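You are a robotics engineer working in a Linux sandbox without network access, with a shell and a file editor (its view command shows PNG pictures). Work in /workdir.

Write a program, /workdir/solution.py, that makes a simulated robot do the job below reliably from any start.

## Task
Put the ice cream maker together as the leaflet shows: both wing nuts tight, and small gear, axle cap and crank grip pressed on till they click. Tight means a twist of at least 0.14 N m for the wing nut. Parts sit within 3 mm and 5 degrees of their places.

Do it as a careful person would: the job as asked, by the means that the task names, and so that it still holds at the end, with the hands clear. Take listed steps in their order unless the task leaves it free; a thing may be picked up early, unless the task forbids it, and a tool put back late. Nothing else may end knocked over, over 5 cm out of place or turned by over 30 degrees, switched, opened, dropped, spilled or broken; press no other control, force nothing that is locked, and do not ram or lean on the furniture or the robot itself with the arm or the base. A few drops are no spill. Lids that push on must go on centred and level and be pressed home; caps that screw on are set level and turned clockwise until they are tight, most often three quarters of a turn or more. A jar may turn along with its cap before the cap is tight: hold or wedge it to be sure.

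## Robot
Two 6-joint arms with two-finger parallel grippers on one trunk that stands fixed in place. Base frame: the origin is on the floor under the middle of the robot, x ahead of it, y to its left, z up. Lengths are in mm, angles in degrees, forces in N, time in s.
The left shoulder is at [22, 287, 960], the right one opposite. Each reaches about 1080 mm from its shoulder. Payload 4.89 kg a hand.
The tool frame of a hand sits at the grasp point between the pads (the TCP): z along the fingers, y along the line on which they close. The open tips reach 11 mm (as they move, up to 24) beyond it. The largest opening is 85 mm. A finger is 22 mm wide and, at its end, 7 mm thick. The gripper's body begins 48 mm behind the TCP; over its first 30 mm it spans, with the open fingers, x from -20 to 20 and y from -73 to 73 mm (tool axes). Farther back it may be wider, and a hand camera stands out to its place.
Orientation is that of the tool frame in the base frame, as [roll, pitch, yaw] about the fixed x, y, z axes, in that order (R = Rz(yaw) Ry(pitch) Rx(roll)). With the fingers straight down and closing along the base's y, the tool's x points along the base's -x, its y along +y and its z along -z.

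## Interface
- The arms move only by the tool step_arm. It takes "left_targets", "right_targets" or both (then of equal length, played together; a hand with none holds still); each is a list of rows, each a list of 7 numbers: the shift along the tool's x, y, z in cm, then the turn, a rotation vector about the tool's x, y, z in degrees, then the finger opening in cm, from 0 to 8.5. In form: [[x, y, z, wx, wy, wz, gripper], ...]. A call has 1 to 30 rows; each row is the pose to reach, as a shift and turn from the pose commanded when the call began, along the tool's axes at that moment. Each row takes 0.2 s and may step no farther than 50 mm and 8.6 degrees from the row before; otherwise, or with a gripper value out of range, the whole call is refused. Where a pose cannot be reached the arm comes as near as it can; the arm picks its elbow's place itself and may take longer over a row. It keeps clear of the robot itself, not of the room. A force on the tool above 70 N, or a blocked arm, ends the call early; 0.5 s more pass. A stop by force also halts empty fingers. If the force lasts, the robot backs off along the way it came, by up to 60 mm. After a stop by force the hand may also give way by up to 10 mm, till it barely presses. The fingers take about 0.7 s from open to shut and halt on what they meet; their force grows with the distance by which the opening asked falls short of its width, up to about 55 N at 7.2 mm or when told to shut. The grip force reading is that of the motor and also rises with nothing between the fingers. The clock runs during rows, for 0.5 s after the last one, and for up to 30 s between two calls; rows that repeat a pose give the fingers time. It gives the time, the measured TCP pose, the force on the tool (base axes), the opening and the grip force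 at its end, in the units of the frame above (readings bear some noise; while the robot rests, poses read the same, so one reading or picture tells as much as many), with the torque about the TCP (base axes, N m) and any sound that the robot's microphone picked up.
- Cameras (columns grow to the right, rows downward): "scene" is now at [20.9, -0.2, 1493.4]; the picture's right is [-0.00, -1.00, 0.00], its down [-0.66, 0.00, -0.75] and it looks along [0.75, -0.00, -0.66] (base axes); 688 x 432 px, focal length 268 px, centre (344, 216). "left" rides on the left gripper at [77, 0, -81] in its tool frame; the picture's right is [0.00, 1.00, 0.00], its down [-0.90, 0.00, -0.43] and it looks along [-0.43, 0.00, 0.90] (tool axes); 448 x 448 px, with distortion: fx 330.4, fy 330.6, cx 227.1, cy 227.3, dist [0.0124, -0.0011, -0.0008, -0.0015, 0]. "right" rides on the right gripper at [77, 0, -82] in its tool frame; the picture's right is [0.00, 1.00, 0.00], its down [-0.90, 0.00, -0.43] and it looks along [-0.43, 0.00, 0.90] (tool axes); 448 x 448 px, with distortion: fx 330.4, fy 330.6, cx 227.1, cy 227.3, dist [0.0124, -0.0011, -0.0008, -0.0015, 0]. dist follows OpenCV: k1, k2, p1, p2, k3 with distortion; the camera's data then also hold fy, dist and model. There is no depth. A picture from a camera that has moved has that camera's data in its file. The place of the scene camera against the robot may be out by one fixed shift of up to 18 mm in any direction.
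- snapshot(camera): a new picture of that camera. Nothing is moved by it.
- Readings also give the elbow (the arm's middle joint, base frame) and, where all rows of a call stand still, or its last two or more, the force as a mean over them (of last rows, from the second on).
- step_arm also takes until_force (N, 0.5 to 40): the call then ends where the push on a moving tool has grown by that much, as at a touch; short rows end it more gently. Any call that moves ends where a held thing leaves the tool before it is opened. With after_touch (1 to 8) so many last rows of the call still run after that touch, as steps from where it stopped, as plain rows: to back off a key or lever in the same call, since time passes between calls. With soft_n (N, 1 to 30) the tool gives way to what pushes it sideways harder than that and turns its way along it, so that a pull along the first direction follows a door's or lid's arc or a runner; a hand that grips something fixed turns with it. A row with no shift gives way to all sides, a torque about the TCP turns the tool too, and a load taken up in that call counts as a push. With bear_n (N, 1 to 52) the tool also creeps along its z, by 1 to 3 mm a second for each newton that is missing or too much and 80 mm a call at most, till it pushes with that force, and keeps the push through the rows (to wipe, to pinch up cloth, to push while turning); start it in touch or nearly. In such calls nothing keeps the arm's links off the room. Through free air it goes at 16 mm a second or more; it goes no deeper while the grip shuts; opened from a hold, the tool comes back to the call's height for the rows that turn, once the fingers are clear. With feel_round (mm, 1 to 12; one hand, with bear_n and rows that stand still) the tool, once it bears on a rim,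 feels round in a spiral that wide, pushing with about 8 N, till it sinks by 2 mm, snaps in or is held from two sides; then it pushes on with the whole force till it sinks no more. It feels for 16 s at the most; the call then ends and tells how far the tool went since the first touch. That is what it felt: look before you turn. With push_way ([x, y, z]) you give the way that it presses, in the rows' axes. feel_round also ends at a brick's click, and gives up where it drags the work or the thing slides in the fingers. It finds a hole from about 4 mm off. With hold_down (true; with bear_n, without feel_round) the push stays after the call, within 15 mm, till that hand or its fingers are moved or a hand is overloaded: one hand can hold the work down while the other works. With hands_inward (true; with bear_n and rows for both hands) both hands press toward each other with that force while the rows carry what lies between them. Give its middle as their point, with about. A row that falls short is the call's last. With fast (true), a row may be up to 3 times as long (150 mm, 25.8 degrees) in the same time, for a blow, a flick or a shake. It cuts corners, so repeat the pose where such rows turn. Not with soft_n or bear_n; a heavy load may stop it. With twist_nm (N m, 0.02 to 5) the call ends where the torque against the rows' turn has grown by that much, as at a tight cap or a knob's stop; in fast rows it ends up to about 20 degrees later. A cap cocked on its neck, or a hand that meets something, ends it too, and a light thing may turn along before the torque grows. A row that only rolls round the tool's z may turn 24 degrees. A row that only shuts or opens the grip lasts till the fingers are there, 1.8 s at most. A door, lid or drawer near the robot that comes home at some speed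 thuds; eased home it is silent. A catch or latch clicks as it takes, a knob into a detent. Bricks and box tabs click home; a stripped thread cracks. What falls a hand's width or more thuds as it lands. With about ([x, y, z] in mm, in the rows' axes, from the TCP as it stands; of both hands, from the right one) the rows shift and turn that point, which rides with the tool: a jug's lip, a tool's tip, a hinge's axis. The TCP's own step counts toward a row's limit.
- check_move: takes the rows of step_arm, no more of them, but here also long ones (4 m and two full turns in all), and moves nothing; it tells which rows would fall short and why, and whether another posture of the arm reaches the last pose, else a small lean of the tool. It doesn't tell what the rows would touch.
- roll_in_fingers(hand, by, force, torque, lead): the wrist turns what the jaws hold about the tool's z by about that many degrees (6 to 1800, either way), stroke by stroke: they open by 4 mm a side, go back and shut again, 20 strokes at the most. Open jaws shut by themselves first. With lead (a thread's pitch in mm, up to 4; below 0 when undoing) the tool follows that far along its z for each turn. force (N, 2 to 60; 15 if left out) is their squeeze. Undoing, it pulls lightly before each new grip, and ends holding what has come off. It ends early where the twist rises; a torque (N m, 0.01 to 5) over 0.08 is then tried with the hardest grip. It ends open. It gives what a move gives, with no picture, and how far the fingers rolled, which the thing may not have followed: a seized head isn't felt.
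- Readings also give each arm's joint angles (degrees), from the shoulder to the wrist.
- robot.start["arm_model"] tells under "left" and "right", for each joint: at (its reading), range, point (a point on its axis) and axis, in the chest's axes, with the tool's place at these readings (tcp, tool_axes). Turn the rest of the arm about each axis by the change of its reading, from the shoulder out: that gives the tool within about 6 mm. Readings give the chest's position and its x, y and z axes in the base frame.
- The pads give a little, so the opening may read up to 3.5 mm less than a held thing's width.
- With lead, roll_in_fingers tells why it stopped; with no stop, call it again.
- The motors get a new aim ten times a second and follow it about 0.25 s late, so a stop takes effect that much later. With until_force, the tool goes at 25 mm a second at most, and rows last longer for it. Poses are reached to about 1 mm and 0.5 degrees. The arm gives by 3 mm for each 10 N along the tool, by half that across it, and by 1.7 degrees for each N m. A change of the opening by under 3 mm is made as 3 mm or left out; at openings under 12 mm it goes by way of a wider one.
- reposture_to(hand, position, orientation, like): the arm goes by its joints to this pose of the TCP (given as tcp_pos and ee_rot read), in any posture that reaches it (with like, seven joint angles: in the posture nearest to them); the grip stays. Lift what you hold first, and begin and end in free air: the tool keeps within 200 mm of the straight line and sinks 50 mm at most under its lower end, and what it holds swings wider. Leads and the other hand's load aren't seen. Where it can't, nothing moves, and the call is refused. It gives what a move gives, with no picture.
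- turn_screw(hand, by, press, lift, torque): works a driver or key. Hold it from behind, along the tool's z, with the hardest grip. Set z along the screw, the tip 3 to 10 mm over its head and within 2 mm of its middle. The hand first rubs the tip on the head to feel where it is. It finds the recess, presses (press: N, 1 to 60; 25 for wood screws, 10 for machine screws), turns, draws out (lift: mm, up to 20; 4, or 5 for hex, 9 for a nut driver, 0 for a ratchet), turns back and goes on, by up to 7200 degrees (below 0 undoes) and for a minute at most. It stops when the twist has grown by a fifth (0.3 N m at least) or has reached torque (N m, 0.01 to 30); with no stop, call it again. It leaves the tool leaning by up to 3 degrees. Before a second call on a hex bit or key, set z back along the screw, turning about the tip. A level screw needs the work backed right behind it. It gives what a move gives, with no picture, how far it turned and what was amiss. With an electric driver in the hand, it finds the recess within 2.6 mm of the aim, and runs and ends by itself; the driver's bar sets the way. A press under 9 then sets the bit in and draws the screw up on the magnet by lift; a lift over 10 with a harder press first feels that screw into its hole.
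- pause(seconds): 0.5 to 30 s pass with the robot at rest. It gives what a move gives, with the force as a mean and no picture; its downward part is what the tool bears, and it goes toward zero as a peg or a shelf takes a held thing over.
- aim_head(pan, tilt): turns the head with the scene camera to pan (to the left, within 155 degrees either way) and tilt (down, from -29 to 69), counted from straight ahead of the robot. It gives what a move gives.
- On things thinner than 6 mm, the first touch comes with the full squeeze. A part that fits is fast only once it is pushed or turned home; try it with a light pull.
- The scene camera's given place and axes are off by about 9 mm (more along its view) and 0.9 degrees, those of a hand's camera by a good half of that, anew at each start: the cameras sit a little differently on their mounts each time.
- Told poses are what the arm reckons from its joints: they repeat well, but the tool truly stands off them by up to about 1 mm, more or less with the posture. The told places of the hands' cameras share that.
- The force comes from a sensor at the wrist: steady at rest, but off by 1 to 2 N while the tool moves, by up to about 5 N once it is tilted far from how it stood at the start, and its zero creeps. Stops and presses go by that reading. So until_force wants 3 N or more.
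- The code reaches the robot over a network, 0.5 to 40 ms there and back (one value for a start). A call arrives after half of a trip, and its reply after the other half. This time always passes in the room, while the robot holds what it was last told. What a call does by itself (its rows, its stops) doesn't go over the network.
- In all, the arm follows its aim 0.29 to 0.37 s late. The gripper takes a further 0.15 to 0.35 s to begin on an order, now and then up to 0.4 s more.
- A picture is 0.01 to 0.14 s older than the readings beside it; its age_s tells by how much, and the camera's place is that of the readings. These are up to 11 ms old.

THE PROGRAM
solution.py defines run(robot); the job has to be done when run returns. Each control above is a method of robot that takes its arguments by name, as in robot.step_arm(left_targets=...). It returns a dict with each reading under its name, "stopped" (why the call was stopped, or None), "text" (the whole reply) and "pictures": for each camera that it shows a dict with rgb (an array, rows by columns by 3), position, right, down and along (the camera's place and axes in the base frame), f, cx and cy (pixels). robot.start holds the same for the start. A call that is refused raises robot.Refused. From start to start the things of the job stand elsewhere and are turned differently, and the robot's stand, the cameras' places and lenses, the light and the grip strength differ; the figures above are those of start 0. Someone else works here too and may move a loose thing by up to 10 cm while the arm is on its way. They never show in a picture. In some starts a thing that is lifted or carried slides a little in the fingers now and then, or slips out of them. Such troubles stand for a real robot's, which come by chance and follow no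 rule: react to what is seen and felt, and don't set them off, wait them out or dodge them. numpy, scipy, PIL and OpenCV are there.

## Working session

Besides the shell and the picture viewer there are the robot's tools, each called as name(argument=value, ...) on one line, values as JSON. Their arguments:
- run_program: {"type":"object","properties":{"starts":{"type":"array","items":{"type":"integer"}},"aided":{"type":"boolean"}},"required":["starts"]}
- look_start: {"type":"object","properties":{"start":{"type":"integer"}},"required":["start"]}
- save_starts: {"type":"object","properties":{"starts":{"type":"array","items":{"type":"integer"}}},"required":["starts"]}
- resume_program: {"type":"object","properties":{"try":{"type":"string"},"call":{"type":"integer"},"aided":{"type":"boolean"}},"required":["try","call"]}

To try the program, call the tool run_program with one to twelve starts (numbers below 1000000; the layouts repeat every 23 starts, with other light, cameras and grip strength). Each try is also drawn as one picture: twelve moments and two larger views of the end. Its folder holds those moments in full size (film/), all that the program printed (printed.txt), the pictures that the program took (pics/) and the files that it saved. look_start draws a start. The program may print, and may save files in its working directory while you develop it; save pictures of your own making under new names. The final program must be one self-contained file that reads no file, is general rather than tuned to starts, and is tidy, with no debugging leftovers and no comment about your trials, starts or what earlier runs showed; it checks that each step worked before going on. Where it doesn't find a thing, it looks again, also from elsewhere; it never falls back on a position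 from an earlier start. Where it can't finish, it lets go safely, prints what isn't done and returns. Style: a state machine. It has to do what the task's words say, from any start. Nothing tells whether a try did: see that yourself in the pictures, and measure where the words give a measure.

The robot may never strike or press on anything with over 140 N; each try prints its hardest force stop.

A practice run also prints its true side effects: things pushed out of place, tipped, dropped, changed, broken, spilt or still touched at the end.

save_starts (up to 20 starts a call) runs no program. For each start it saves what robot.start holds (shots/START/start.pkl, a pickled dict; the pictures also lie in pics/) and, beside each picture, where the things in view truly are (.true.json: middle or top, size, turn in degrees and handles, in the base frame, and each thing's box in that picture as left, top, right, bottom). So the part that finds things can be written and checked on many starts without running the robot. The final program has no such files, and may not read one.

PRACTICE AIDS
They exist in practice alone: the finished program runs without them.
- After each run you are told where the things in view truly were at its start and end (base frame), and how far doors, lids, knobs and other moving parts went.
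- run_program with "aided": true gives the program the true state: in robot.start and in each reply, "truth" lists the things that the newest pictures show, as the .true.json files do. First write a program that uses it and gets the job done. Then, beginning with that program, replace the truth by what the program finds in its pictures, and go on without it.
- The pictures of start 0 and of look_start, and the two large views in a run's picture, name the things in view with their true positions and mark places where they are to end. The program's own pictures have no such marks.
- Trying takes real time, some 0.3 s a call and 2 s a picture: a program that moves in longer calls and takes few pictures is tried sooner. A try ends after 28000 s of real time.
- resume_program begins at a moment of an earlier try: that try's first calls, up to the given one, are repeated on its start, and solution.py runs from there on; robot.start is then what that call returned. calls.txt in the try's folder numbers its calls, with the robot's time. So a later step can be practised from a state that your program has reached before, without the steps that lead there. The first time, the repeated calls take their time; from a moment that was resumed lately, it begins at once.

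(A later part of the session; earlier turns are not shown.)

View /tmp/p1.png

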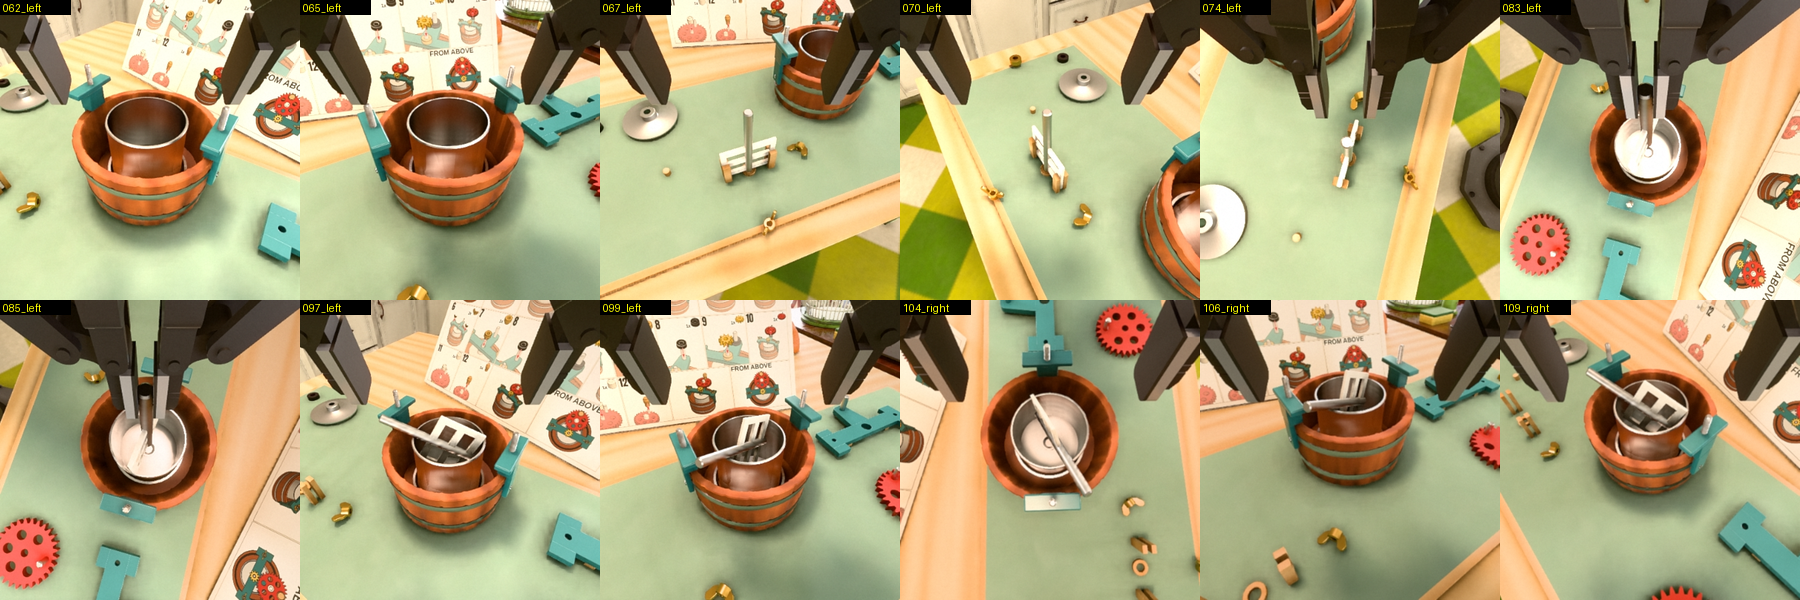

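```bash
cd /workdir; wc -l src/*; cat src/90_assembly.py
```

```text
    16 src/00_head.py
     7 src/05_dev.py
   150 src/10_geometry.py
    83 src/20_shapes.py
    61 src/25_parts.py
   233 src/30_vision.py
   394 src/40_finding.py
   203 src/55_arms.py
    90 src/60_space.py
   193 src/70_planning.py
   115 src/80_handling.py
   566 src/90_assembly.py
    15 src/99_dev.py
  2126 total
# ---------------------------------------------------------------- the state machine

MOST_SETBACKS = 12  # for each step
TIGHT, FORK_SHUT, FORK_OPEN = 0.24, 17.0, 44.0
MOST_PECKS, MOST_STOPS = 13, 5
BRIDGE_TWISTS = [0, 0.8, -0.8]
MESH_TWISTS = [0, *[side * 1.1 * k for k in range(1, 7) for side in (1, -1)]]


def likeliest(spots, misses):
    """Which of some spots about a hole's supposed middle is likeliest to be over it, after the misses."""
    holes = lattice((4, 4, 0), 0.25)

    def chances(points):
        return 0.9 / (1 + np.linalg.norm(np.reshape(points, (-1, 1, 3))[..., :2] - holes[:, :2], axis=2) ** 6)

    return np.argmax(chances(spots) @ ((1 + dot(holes, holes)) ** -2 * np.prod(1 - chances(misses), axis=0)))


def cheapest(prices, complaint):
    """Which choice has the least price; it is trouble if none is possible."""
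    if not np.isfinite(prices).any():
        raise Trouble(complaint)
    return np.argmin(prices)


class Assembly:
    """Each state is a method that returns the next one; trouble of any kind leads to recover."""

    def __init__(self, robot):
        self.robot, self.crew = robot, Crew(robot)
        self.link, self.scene = self.crew.link, None
        self.step, self.thing, self.hop, self.arm = None, None, None, None
        self.sureness, self.spin, self.helper, self.onward = 0.0, 0.0, None, None
        self.setbacks, self.hops, self.surveys, self.misses, self.given_up = Counter(), Counter(), 0, 0, False

    def run(self):
        state = self.find_table
        while state:
            log('==', state.__name__, self.step and self.step.title, 'call', CALLS[0], 'time', self.link.readings['time'])  #DEV
            try:
                state = state()
            except Exception as trouble:
                log('!! TROUBLE', repr(trouble), '' if isinstance(trouble, Trouble) else __import__('traceback').format_exc())  #DEV
                print(f'Setback ({self.title()}): {trouble}')
                self.setbacks[self.title()] += 1
                self.onward, hopeful = getattr(trouble, 'onward', None), self.tries_left() > -3 and self.crew.sound()
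                state = self.report if self.given_up else self.recover if hopeful else self.give_up

    def title(self):
        return self.step.title if self.step else 'survey'

    def tries_left(self):
        return MOST_SETBACKS - self.setbacks[self.title()]

    # ---- finding

    def find_table(self):
        """Finds the board roughly with the head's camera."""
        picture = self.robot.start['pictures']['scene']
        for pan in (0, 25, -25, None):
            middle, share = spot_board(View(picture, told_pose(picture)))
            if share > 0.45:
                self.scene = self.crew.scene = Scene(frame(middle))
                return self.survey
            if pan is not None:
                self.robot.aim_head(pan=pan, tilt=42)
                picture = self.link.snapshot('scene')
        return self.report

    def overview(self):
        """Pictures of the whole board; the first ones also serve to calibrate the hands' cameras."""
        views = []
        for arm in self.crew.arms:
            self.arm = arm
            some = self.crew.survey(arm, (0, 25, -25)[self.surveys % 3])
            if not self.surveys:
                arm.correction = calibrate(some)
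                for view in some:
                    view.pose = told_pose(view.picture) @ arm.correction
            views += some
        self.surveys += 1
        self.scene.refit_board(views)
        return views

    def least_merit(self):
        """A doubtful find of a lost part counts only once a whole search has shown nothing better."""
        return SURE if self.thing and not self.misses else FOUND

    def survey(self):
        """Looks everywhere for the things that are missing."""
        views, scene = self.overview(), self.scene
        scene.search(views, scene.board[:3, 3], (300, 480), self.least_merit())
        if scene.tub.pose is None or self.step and self.wanted().pose is None:
            self.misses += 1
            raise Trouble('something is missing')
        scene.tub.pose = frame(scene.tub.pose[:3, 3], turn(UP, wrap(heading(scene.tub.pose[:3, 0]), 180)))
        return self.choose

    def get_bearings(self):
        """Finds the board and the machine anew, as a thing may be gone because all was pushed aside."""
        self.scene.refit_machine(self.overview())
        return self.choose

    def undone(self):
        done = [thing.step for thing in self.scene.things if thing.done] if self.scene else []
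        return [step for step in STEPS if step not in done]

    def wanted(self):
        """The part for the step; of two, one in place comes first, then one begun with, then one that is found."""
        things = [t for t in self.scene.things if t.kind.name == self.step.name and t.step in (None, self.step)]
        return min(things, key=lambda t: (t.step is None, t is not self.thing, t.pose is None))

    def choose(self):
        """Takes up the first step of the leaflet that is not done."""
        if self.scene.tub.pose is None:
            return self.survey
        if not self.undone():
            return self.withdraw
        self.step = self.undone()[0]
        self.thing = self.wanted()
        if self.thing.step:
            return self.check
        return self.seek if self.thing.pose is None else self.look

    def seek(self):
        """Looks for a lost part around its last place, from other sides each time, and then everywhere."""
        if self.thing.last_seen is not None:
            spot = np.append(self.thing.last_seen[:2], BOARD_TOP)
            views = self.crew.views_of(spot, 120, 3, best_lean=(22, 46, 10)[self.misses % 3])
            self.scene.search(views, spot, (150, 150), self.least_merit())
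        return self.survey if self.wanted().pose is None else self.choose

    def look(self):
        """Finds the part's pose anew from close by."""
        thing = self.thing
        views = self.crew.views_of(thing.middle, thing.shape.radius, 2 + (len(thing.kind.rests) > 1), thing)
< truncated lines 214-352 >
... hover)
            self.sight(self.scene.built(self.step.gates[0][0]))
        return self.insert

    def foot(self):
        """The height of the foot of the part in the hand over the tub's."""
        return (self.arm.pose @ self.thing.held - self.scene.tub.pose)[2, 3]

    def centred(self, base, height, twist=0):
        """The pose of the part with its foot at a height, centred on a part of the machine."""
        tub, spin = self.scene.tub.pose, self.spin + twist
        if self.step.name == 'wheel':
            spin -= wrap(heading(self.scene.built('gear').pose[:3, 0]) - heading(tub[:3, 0]), 36) * 10 / 28
        if base.kind.name == 'gear':
            spot = (self.arm.pose @ self.thing.held)[:3, 3]
        else:
            spot = apply(base.pose, np.subtract((*self.step.seat[:2], height), base.step.seat if base.step else 0))
        return frame((*spot[:2], tub[2, 3] + height), tub[:3, :3] @ turn(UP, spin))

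    def pass_gate(self, base, height, floor):
        """Lowers the part through a gate; where it lands on a rim, it tries the spots around."""
        arm, thing, misses, meshing = self.arm, self.thing, [], base.kind.name == 'gear'
        through, bottom = height - min(7.5, 0.52 * (height - floor)), floor - 4 * (floor < self.rest() + 1)
        twists = MESH_TWISTS if meshing else BRIDGE_TWISTS if self.step.name == 'bridge' else [0]
        if self.foot() > height + 14:
            if arm.creep(self.centred(base, height + 7) @ inverse(thing.held), 5, 5) > 4:
                raise Trouble('the part met something on its way down')
            self.sight(base)
        for attempt, twist in zip(range(MOST_PECKS), itertools.cycle(twists)):
            if self.foot() < through:
                return
            if attempt in (2, 6) and not meshing:
                arm.shift(UP * 4, 4)
                self.sight(base)
            goal = self.centred(base, max(self.foot(), height + 2.5), twist)
            if gap(goal, arm.pose @ thing.held)[1] > (1 if len(twists) == 1 else 0.45):
                arm.move(goal @ inverse(thing.held))
            off = (arm.pose @ thing.held - goal)[:3, 3]
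            steps = lattice((3, 3, 0), 1) * (not meshing) - off.round() * (1, 1, 0)
            tried = [(tool @ thing.held - goal)[:3, 3] for tool, other in misses if other == twist]
            arm.peck(steps[likeliest(off + steps, tried)], max(-off[2].round(), 0), self.foot() - bottom, 4)
            log('peck', attempt, 'off', (arm.pose @ thing.held - goal)[:2, 3], 'foot', self.foot(), 'gate', height)  #DEV
            self.make_sure_of_load()
            misses.append((arm.pose, twist))
            if self.foot() > through and not meshing:
                arm.shift(UP * (through - 2 - self.foot()), 1.5, until_force=10)
                log('  push', (arm.pose @ thing.held - goal)[:2, 3], 'foot', self.foot())  #DEV
        if self.foot() > through:
            raise Trouble('the part finds no way in')

    def insert(self):
        gates, rest = self.step.gates, self.rest()
        for (name, height), floor in zip(gates, [height + 6 for _, height in gates[1:]] + [rest]):
            self.pass_gate(self.scene.built(name), height, floor)
        if self.foot() > rest + 1.5 or not self.link.readings['stopped']:
            self.arm.shift(UP * (rest - 8 - self.foot()), 2, until_force=6)
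        log('seated', self.foot(), 'of', rest)  #DEV
        self.make_sure_of_load()
        self.let_go()
        self.note_in_place(self.thing.pose)
        return self.check

    def note_in_place(self, pose):
        self.thing.pose = upright(frame((*pose[:2, 3], self.scene.tub.pose[2, 3] + self.rest()), pose[:3, :3]))
        self.thing.step, self.thing.last_seen, self.thing.failed_grasps = self.step, None, []

    # ---- fastening

    def steady(self):
        """Has the hand that is farther from the nut hold the bridge's other end, lest the tub turn along."""
        side, pose = -np.sign(self.step.seat[1]), self.scene.built('bridge').pose
        helper = self.arm = self.crew.arms[int(side < 0)]
        tools = pose @ frame(rotation=turn(UP, 90 - 90 * side)) @ BRIDGE_END.poses
        prices = tool_prices(self.crew.space(), [helper], tools, BRIDGE_END.width + 8, 'take')[0] + BRIDGE_END.prices
        tool = tools[cheapest(prices, 'no hand gets there')]
        log('steady', helper.name, 'price', prices.min(), show(inverse(self.scene.tub.pose) @ tool))  #DEV
        self.crew.travel(helper, backed(tool, READY), BRIDGE_END.width + SPARE)
        self.helper = helper
        if helper.creep(tool, 5, 4.5) > 3:
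            raise Trouble('the fingers met something')
        helper.settle(tool)
        helper.grip(BRIDGE_END.width - 5)
        if helper.width < BRIDGE_END.width - 4:
            raise Trouble('the bridge is not in the hand')
        helper.grip(helper.width - 0.5)
        self.arm = self.crew.other(helper)
        return self.screw

    def release_bridge(self):
        helper, self.helper = self.helper, None
        if helper:
            helper.grip(BRIDGE_END.width + SPARE)
            helper.move(helper.in_reach(backed(helper.aim, READY)), 15)

    def fork_point(self):
        return apply(self.scene.built('bridge').pose, (*self.step.seat[:2], 15))

    def screw(self):
        """Turns the nut down by half turns: with the fingers as a loose fork about its wings, at last in a grip."""
        arm, nut = self.arm, self.thing
        forks = np.array([backed(frame(rotation=tool_axes(heading(self.fork_point() - arm.base), lean)), 22)
                          for lean in range(17)])
        fork = forks[np.argmin(np.minimum(arm.strain(frame(self.fork_point()) @ forks), 99) + 80 * forks[:, 2, 2])]
        start = (heading(nut.pose[:3, 0] @ fork[:3, :3]) + 125) % 180 - 125

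        def over_wings(height):
            return arm.in_reach(frame(self.fork_point() + UP * height) @ fork @ frame(rotation=turn(UP, start)))

        def rolled():
            return heading(arm.pose[:3, 0] @ fork[:3, :3])

        self.crew.go(arm, over_wings(35), FORK_OPEN)
        view = arm.photograph()
        self.scene.refit_machine([view])
        self.scene.refit_part(self.scene.built('bridge'), [view])
        arm.move(over_wings(22), rest=0)
        if arm.creep(over_wings(0), 4, 5) > 3:
            raise Trouble('the fingers met something')
        arm.settle(over_wings(0))
        loose_strokes, twist, stops = min(2 * (nut.pose[2, 3] - self.seat()[2, 3]) - 3, 10), 0, 0
        log('screw lean', tilt_of(fork @ frame(rotation=UPSIDE_DOWN)), 'loose', loose_strokes)  #DEV
        for stroke in range(17):
            slack = arm.reading('ft_torque')[2]
            arm.opening, pace, end = (FORK_SHUT, 23.9, 95) if stroke < loose_strokes else (0, 9.5, 85)
            while rolled() < end - 5 and not twist and stops < 8 * MOST_STOPS:
                if not arm.roll(end - rolled(), pace, twist_nm=0.1):
                    break
                twist, stops = self.tighten(slack), stops + 1
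            log('stroke', stroke, 'angle', rolled(), 'twist', twist)  #DEV
            arm.opening = FORK_OPEN
            if twist:
                break
            arm.roll(-95 - end, 23.9)
        nut.fast = twist > TIGHT and stops <= MOST_STOPS
        print(f'The {self.step.title} has borne {twist:.2f} N m.')
        arm.grip(FORK_OPEN)
        arm.shift(UP * 35, 15)
        self.release_bridge()
        if not nut.fast:
            raise Trouble('the nut ran stiffly, so its twist tells nothing' if twist else 'the nut is not tight')
        return self.check

    def tighten(self, slack):
        """Turns on in small steps and gives the twist that the nut has borne, or 0 if it still runs freely."""
        self.arm.opening = 0
        for step in range(13):
            self.arm.roll(3.5, 4)
            twist = self.arm.reading('ft_torque')[2] - slack
            if twist > TIGHT:
                return twist
            if step > 5 and twist < 0.085:
                break
        return 0

    def press(self):
        """Presses on the part's top with the edge of the fingers, harder and harder, till it clicks."""
        thing, opening = self.thing, 14.0 * (self.step.name == 'gear')
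        top = apply(thing.pose, (0, 0, thing.shape.vertices[:, 2].max()))
        edges = [frame(-axes @ (9.5 * np.sign(lean), 0, fingertip(opening)), axes)
                 for lean in range(-52, 53, 8) if abs(lean) > 8 for axes in [tool_axes(way, lean) for way in ROUND]]
        tools = frame(top + UP * 2) @ np.array(edges)
        prices = tool_prices(self.crew.space(thing), self.crew.arms, tools, opening - SPARE, 'take')
        prices += [[gap(tool, arm.pose)[1] / 200 + (arm is not self.arm) for tool in tools] for arm in self.crew.arms]
        hand, best = np.unravel_index(cheapest(prices, 'no hand gets there'), prices.shape)
        touch, arm = shifted(edges[best], top), self.crew.arms[hand]
        self.arm = arm
        self.crew.travel(arm, shifted(touch, UP * 30), opening)
        arm.move(shifted(touch, UP * 8))
        slack = arm.reading('wrist_force')
        arm.move(shifted(touch, UP * -4), 1.5, until_force=3.5)
        for force in np.linspace(0, self.step.press, 11)[1:]:
            if self.link.heard('snap') or (touch - arm.pose)[2, 3] > self.step.proud + 5:
                break
            arm.bear(self.thrust() * force - (arm.reading('wrist_force') - slack))
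        arm.shift(UP * 50, 15)
        if self.link.heard('snap'):
            return self.check
        if self.step.name == 'gear' and thing.fallen:
            thing.pose, thing.step = turned_over(thing.shape, thing.pose), None
            raise Trouble('the gear did not click; it looks alike from both sides and may be upside down', self.plan)
        raise Trouble('the part did not click')

    def thrust(self):
        """The way a pressed part pushes back; the grip is pressed toward the axle lest it lever the cap off."""
        if self.step.name != 'grip':
            return UP
        return UP + 0.35 * self.scene.built('wheel').pose[:3, 0]

    # ---- checking

    def heed_sounds(self):
        """A click tells that the part is fast, and a pop that the axle cap is no longer."""
        if self.step.press and self.link.heard('snap'):
            self.thing.fast = True
        if self.link.heard('pop') and self.step.name == 'grip':
            cap = self.scene.built('cap')
            cap.fast = cap.done = False
        self.link.sounds = []

    def find_in_machine(self, views):
        """The agreement and the pose of the part at its seat, where it may also sit high or cocked."""
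        shape, seat = self.thing.shape, frame(self.seat()[:3, 3], upright(self.thing.pose)[:3, :3])
        turns = set(np.linspace(-0.5, 0.5, 13)[1:] * (self.thing.kind.period % 360))
        self.scene.prepare(views, self.thing)
        score, pose = track(shape, seat, views, (1, 1, 0.5, 1, 1, 3), lattice((3, 3, 6), 1) + UP * 6,
                            spun(seat, UP, turns, seat[:3, 3]))
        if score < 0.4 and not self.thing.fast:
            angles = np.arange(1, 4) * min(15, 300 / shape.radius)
            cocked = [one for axis in circle(1, 8) for one in spun(seat, (*axis, 0), angles, apply(seat, shape.middle))]
            score, pose = track(shape, pose, views, (1, 1, 1, 1, 1, 3), lattice((6, 6, 6), 1.5) + UP * 6, cocked,
                                (0.1, 0.1))
        return score, pose

    def check(self):
        """Looks whether the part sits where it should, and has it fastened if it is not fast yet."""
        thing, step = self.thing, self.step
        self.heed_sounds()
        views = self.crew.views_of(thing.middle, thing.shape.radius, 2, thing, arm=self.arm, best_lean=46)
        if not self.scene.refit_machine(views):
            raise Trouble('the machine is not where it was', self.get_bearings)
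        score, pose = self.find_in_machine(views)
        off = (pose - self.seat())[:3, 3]
        log('check', score, 'off', off, 'tilt', tilt_of(pose), 'yaw', heading(pose[:3, 0])); note('check', views, [(thing.shape, pose)]); truth(thing)  #DEV
        if score > SEEN:
            thing.pose = pose
        if thing.fast and step.name == 'nut' and score > SEEN and off[2] > 4:
            thing.fast = False
            raise Trouble('the nut sticks above its seat')
        if thing.fast:
            thing.done = True
            return self.choose
        if score < SEEN:
            thing.lose(self.seat()[:3, 3])
            raise Trouble('the part is not in the machine')
        if np.hypot(*off[:2]) > 3 or off[2] > step.proud + 2.5 or tilt_of(pose) > 5:
            thing.step, self.sureness = None, score
            raise Trouble('the part is out of place', self.plan)
        if step.name == 'bridge':
            thing.pose = self.scene.tub.pose @ BRIDGE_SEAT
        thing.done = not step.proud
        return self.choose if thing.done else self.press if step.press else self.steady

    # ---- trouble and the end

    def among_things(self):
        return self.arm is not None and self.arm.pose[2, 3] < BOARD_TOP + 230

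    def recover(self):
        """Gets the hand clear and starts the step again; its part is set down, unless the machine holds it safely."""
        arm, thing, onward = self.arm, self.thing, self.onward or self.choose
        self.release_bridge()
        if thing and thing.held is not None:
            pose, self.hop = arm.pose @ thing.held, self.hop._replace(landing=None)
            in_machine = np.hypot(*(pose - self.seat())[:2, 3]) < 12
            if not self.holding():
                thing.lose(apply(pose, thing.shape.middle))
                arm.grip(max(self.hop.width, arm.width) + SPARE)
            elif in_machine and self.foot() < max(self.step.gates[0][1] - 6, 60):
                self.let_go()
            elif self.among_things() and arm.shift(UP * 35, 5, until_force=15):
                self.let_go()
            else:
                return self.set_down
            if in_machine:
                self.note_in_place(pose)
                onward = self.check
        if self.among_things():
            arm.move(arm.in_reach(backed(arm.pose, 40)), 10, until_force=15)
        return onward if self.tries_left() > 0 else self.withdraw

    def give_up(self):
        """When even recovering fails: lowers what the hand holds till it rests on something, and lets go."""
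        self.given_up = True
        self.release_bridge()
        if self.thing and self.thing.held is not None:
            self.arm.shift(UP * (BOARD_TOP - self.arm.pose[2, 3]), 5, until_force=5)
            self.let_go()
        return self.withdraw

    def withdraw(self):
        self.crew.park(*self.crew.arms)
        return self.report

    def report(self):
        undone = ', '.join(step.title for step in self.undone())
        print(f'Not done: {undone}.' if undone else 'The ice cream maker is put together.')
        return None


def run(robot):
    Assembly(robot).run()
```

```bash
cd /workdir; cat src/25_parts.py; cat runs/050_start303/printed.txt; cat runs/050_start305/printed.txt
```

```text
# ---------------------------------------------------------------- the kinds of parts

# Colours as logarithms against the mat's: middle and spread of red - green, blue - green and green.
COLOURS = {
    'mat': ((0.0, 0.0, -0.1), (0.04, 0.04, 0.3)),
    'white': ((0.16, 0.11, 0.05), (0.04, 0.05, 0.28)),
    'dark': ((0.22, 0.04, -1.0), (0.07, 0.09, 0.4)),
    'wood': ((0.34, -0.1, 0.05), (0.05, 0.09, 0.13)),
    'tan': ((0.41, -0.26, -0.15), (0.04, 0.1, 0.17)),
    'yellow': ((0.28, -0.26, 0.08), (0.04, 0.13, 0.12)),
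    'brass': ((0.33, -0.75, -0.35), (0.1, 0.28, 0.3)),
    'orange': ((0.9, -0.9, -1.1), (0.12, 0.4, 0.45)),
    'red': ((0.95, 0.08, -0.55), (0.3, 0.1, 0.5)),
    'teal': ((-0.45, 0.16, -0.1), (0.2, 0.06, 0.3)),
}

# A kind shows its colours best at level above the ground, and looks the same after a turn by period
# about its axis (0: after any turn). Its rests are the ways in which it can lie, as turns from standing;
# after a fall, it may also lie in one of its tumbles. Its mark is a detail that counts extra in a fit.
Kind = namedtuple('Kind', 'name shape colours level period rests tumbles mark', defaults=((), None))
STANDING, UPSIDE_DOWN = np.eye(3), turn((1, 0, 0), 180)


def lying(tilt, roll=0):
    return turn((1, 0, 0), tilt) @ turn(UP, roll)


KINDS = {kind.name: kind for kind in [
    Kind('tub', TUB, ['orange'], 50, 180, [STANDING]),
    Kind('can', CAN, ['white', 'dark'], 78, 0, [STANDING], [lying(90)], CAN_MARK),
    Kind('dasher', DASHER, ['white'], 40, 180, [STANDING], [lying(90, 90)]),
    Kind('cover', COVER, ['white'], 7, 0, [STANDING]),
    Kind('bridge', BRIDGE, ['teal'], 14, 360, [STANDING], [turn((0, 1, 0), 42), turn((0, 1, 0), 200)], BRIDGE_MARK),
    Kind('wheel', WHEEL, ['red'], 8, 360, [STANDING], mark=WHEEL_MARK),
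    Kind('gear', GEAR, ['yellow', 'brass'], 8, 36, [STANDING], [lying(90)]),
    Kind('bush', BUSH, ['yellow', 'brass'], 12, 0, [STANDING, UPSIDE_DOWN, lying(70), lying(90)]),
    Kind('spacer', SPACER, ['dark'], 8, 0, [STANDING, lying(90)]),
    Kind('cap', CAP, ['white'], 11, 0, [STANDING, lying(90)], [UPSIDE_DOWN]),
    Kind('grip', GRIP, ['wood', 'tan'], 15, 0, [STANDING, lying(86)]),
    Kind('nut', NUT, ['yellow', 'brass'], 7, 180,
         [STANDING, lying(90), lying(90, 17), lying(90, -17), lying(121), lying(148)], [UPSIDE_DOWN]),
]}

# The leaflet's steps. A part's seat is where its foot ends up in the tub's frame; before it is fastened
# it stands proud of that. On the way down it passes gates: each is the part that it has to be centred
# on, and the height at which they meet. A press fit takes a force of up to press.
Step = namedtuple('Step', 'title name seat gates proud press', defaults=(0, 0))
STEPS = [
    Step('cream can', 'can', (0, 0, 12), [('tub', 20)]),
    Step('dasher', 'dasher', (0, 0, 15), [('can', 90), ('can', 20)]),
    Step('can cover', 'cover', (0, 0, 84), [('dasher', 136), ('can', 90)]),
    Step('gear bridge', 'bridge', (0, 0, 108), [('tub', 130)]),
    Step('left wing nut', 'nut', (0, STUD_Y, 117), [('bridge', 130)], 6),
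    Step('right wing nut', 'nut', (0, -STUD_Y, 117), [('bridge', 130)], 6),
    Step('flanged bush', 'bush', (0, 0, 109.5), [('dasher', 136), ('bridge', 116.7)]),
    Step('wheel spacer', 'spacer', (AXLE_X, 0, 117), [('bridge', 147)]),
    Step('small gear', 'gear', (0, 0, 126), [('bridge', 136)], 1, 62),
    Step('crank wheel', 'wheel', (AXLE_X, 0, 126), [('bridge', 147), ('gear', 136)]),
    Step('axle cap', 'cap', (AXLE_X, 0, 137), [('bridge', 147)], 1, 54),
    Step('crank grip', 'grip', (AXLE_X + PIN_X, 0, 136), [('wheel', 156)], 3, 32),
]
Setback (dasher): the part met something on its way down
Setback (dasher): the part is not in the machine
Setback (dasher): the part is not in the hand
Setback (dasher): the part is not where it was
Setback (dasher): the part is not in the hand
Setback (dasher): something is missing
Setback (dasher): the part is not in the machine
Setback (dasher): something is missing
Setback (dasher): the part is not where it was
Setback (dasher): the part is not where it was
Setback (dasher): something is missing
Setback (dasher): something is missing
Not done: dasher, can cover, gear bridge, left wing nut, right wing nut, flanged bush, wheel spacer, small gear, crank wheel, axle cap, crank grip.
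Setback (cream can): the part has slipped out of the hand
Setback (dasher): the part met something on its way down
Setback (dasher): the part is not in the machine
Setback (dasher): something is missing
Setback (dasher): something is missing
Setback (dasher): the part is not in the hand
Setback (dasher): the part is not in the machine
Setback (dasher): something is missing
Setback (dasher): the part is not where it was
Setback (dasher): something is missing
Setback (dasher): the part is not where it was
Setback (dasher): something is missing
Setback (dasher): the part is not where it was
Not done: dasher, can cover, gear bridge, left wing nut, right wing nut, flanged bush, wheel spacer, small gear, crank wheel, axle cap, crank grip.
```

```bash
cd /workdir; sed -n 128,275p src/90_assembly.py
```

```text
        if self.thing.last_seen is not None:
            spot = np.append(self.thing.last_seen[:2], BOARD_TOP)
            views = self.crew.views_of(spot, 120, 3, best_lean=(22, 46, 10)[self.misses % 3])
            self.scene.search(views, spot, (150, 150), self.least_merit())
        return self.survey if self.wanted().pose is None else self.choose

    def look(self):
        """Finds the part's pose anew from close by."""
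        thing = self.thing
        views = self.crew.views_of(thing.middle, thing.shape.radius, 2 + (len(thing.kind.rests) > 1), thing)
        self.scene.prepare(views, thing)
        fits = [one for ground in self.scene.grounds(thing) for one in (
            match(thing.kind, thing.middle, views, ground), settle_on(thing.kind, thing.pose, views, ground))]
        score, pose = max(fits, key=first)
        log('look', score, show(pose)); note('look', views, [(thing.shape, pose)]); truth(thing)  #DEV
        self.sureness = agreement(thing.shape, pose, views)
        if score < FOUND or self.sureness < (GLIMPSED if self.step.name in FAINT else SEEN):
            self.scene.doubt(thing)
            raise Trouble('the part is not where it was', self.get_bearings)
        if self.step.name == 'can' and tilt_of(pose) > 60 and mouth_signs(pose, views) < 0:
            pose = turned_over(thing.shape, pose)
            log('turned over', mouth_signs(pose, views))  #DEV
        thing.pose, thing.last_seen, self.misses = pose, None, 0
        return self.plan

    # ---- taking and leaving

    def rest(self):
        """How high the part's foot rests in the machine before it is fastened."""
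        return self.step.seat[2] + self.step.proud

    def seat(self):
        """Where the part's foot belongs; the place of the crank grip turns with the wheel."""
        pose = self.scene.tub.pose @ frame(self.step.seat)
        if self.step.name == 'grip':
            pose[:2, 3] = apply(self.scene.built('wheel').pose, (PIN_X, 0, 10))[:2]
        return pose

    def goals(self):
        """The poses in which the part may rest there."""
        return np.array([self.seat() @ frame(UP * self.step.proud, turn(UP, spin)) for spin in self.spins()])

    def spins(self):
        return range(0, 360, self.step.name != 'nut' and self.thing.kind.period or 15)

    def headroom(self):
        """How high over that rest the part is brought: just over its first gate, but clear of the studs."""
        return max(HOVER, self.step.gates[0][1] + 8) - self.rest()

    def plan(self):
        self.hop = plan_hop(self.crew.space(self.thing), self.crew.arms, self.thing, self.goals(), self.headroom() + 15)
        self.hops[self.step.title] += 1
        log('plan', describe(self.thing), self.hop.price, self.hop.arm.name, 'w', self.hop.width, 'lean', tilt_of(self.hop.start @ self.hop.grasp @ frame(rotation=UPSIDE_DOWN)), 'to', self.hop.landing and show(self.hop.landing[0]))  #DEV
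        if not np.isfinite(self.hop.price) or self.hops[self.step.title] > 2 * MOST_SETBACKS:
            self.scene.doubt(self.thing)
            raise Trouble('no grasp suits the part')
        self.arm, self.thing.pose = self.hop.arm, self.hop.start
        return self.pick

    def pick(self):
        arm, thing, hop = self.arm, self.thing, self.hop
        self.crew.travel(arm, backed(thing.pose @ hop.grasp, READY), hop.width + SPARE)
        view = arm.photograph()
        self.scene.prepare([view], thing)
        score, pose = track(thing.shape, thing.pose, [view], (2, 2, 0.15, 0.7, 0.7, 2), lattice((8, 8, 0), 1))
        log('ready', score, 'of', self.sureness, show(inverse(thing.pose) @ pose)); note('ready', [view], [(thing.shape, pose)]); truth(thing)  #DEV
        if score < 0.5 * self.sureness:
            raise Trouble('the part has moved')
        thing.pose, tool = pose, pose @ hop.grasp
        thing.failed_grasps.append(tool)
        if max(gap(arm.aim, backed(tool, READY))) > 2:
            arm.move(backed(tool, READY))
        if arm.creep(tool, 5, 4.5) > 3:
            raise Trouble('the fingers met something')
        if not self.link.readings['stopped']:
            arm.settle(tool)
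        arm.grip(0)
        held = inverse(arm.pose) @ thing.pose
        jaws = held @ hop.grasp
        held = shifted(turned(held, swing(jaws[:3, 1], (0, 1, 0)), jaws[:3, 3]), (0, -jaws[1, 3], 0))
        thing.pose, thing.held, self.link.sounds = None, held, []
        self.make_sure_of_load()
        if arm.shift(UP * 14, 5, until_force=15):
            raise Trouble('the part is caught')
        self.make_sure_of_load()
        return self.set_down if hop.landing else self.line_up

    def holding(self):
        return 0.4 * self.hop.width < self.arm.width < self.hop.width + 6

    def make_sure_of_load(self):
        if not self.holding():
            raise Trouble('the part is not in the hand')

    def let_go(self):
        """Opens the hand and draws it back; the part stays where it is."""
        arm, thing = self.arm, self.thing
        thing.pose, thing.held = arm.pose @ thing.held, None
        arm.grip(max(self.hop.width, arm.width) + SPARE)
        arm.move(arm.in_reach(backed(arm.aim, READY)), 15)

    def spare_landings(self, space):
        """Where the part may be left after trouble; last comes its old place, unless that holds it upright."""
        start = self.hop.start
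        lay_free = apply(start, self.thing.shape.vertices)[:, 2].max() < BOARD_TOP + 85
        return [*landings(space, self.thing.kind, start[:3, :3], anyhow=True), *[(start, start)] * int(lay_free)]

    def set_down(self):
        """Leaves the part on the mat, where a better grasp can be had; with no room there it is built in as it is."""
        arm, thing, hop, space = self.arm, self.thing, self.hop, self.crew.space()
        ways = [hop.landing] if hop.landing else self.spare_landings(space)
        poses = np.reshape([alike(way[0], thing.kind.period) for way in ways], (-1, 4, 4))
        grasp = hop.grasp if hop.landing else inverse(thing.held)
        prices = tool_prices(space, [arm], poses @ grasp, hop.width, 'leave')[0]
        if not np.isfinite(prices).any():
            return self.line_up
        best = np.argmin(prices + 3 * (np.linalg.norm((poses - hop.start)[:, :3, 3], axis=1) < 1))
        tool = poses[best] @ inverse(thing.held)
        self.crew.travel(arm, shifted(tool, UP * 22))
        self.make_sure_of_load()
        arm.creep(shifted(tool, UP * -3), 2.5, 4)
        log('set down', show(arm.pose @ thing.held))  #DEV
        self.let_go()
        thing.pose = ways[best * len(ways) // len(poses)][1]
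        return self.choose if self.tries_left() > 0 else self.withdraw

    # ---- building in

    def sight(self, base):
        """Refits the part in the hand, the machine and the part of it that comes next from a new picture."""
        self.make_sure_of_load()
        view = self.arm.photograph()
        if self.scene.refit_held(self.thing, view) < GLIMPSED and self.step.name not in FAINT:
            raise Trouble('the part sits badly in the hand')
        self.scene.refit_machine([view])
        if base is not self.scene.tub:
            self.scene.refit_part(base, [view])

    def line_up(self):
        """Holds the part over its place, turned as suits the arm best."""
        for again in range(3):
            tools = self.goals() @ inverse(self.thing.held)
            prices = tool_prices(self.crew.space(), [self.arm], tools, self.hop.width, 'build', self.headroom())[0]
            prices += [gap(tool, self.arm.pose)[1] / (30 if again else 300) for tool in tools]
            best = cheapest(prices, 'this grasp does not suit the machine')
            self.spin, hover = self.spins()[best], shifted(tools[best], UP * self.headroom())
            if again and max(gap(self.arm.pose, hover)) < 5:
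                break
```

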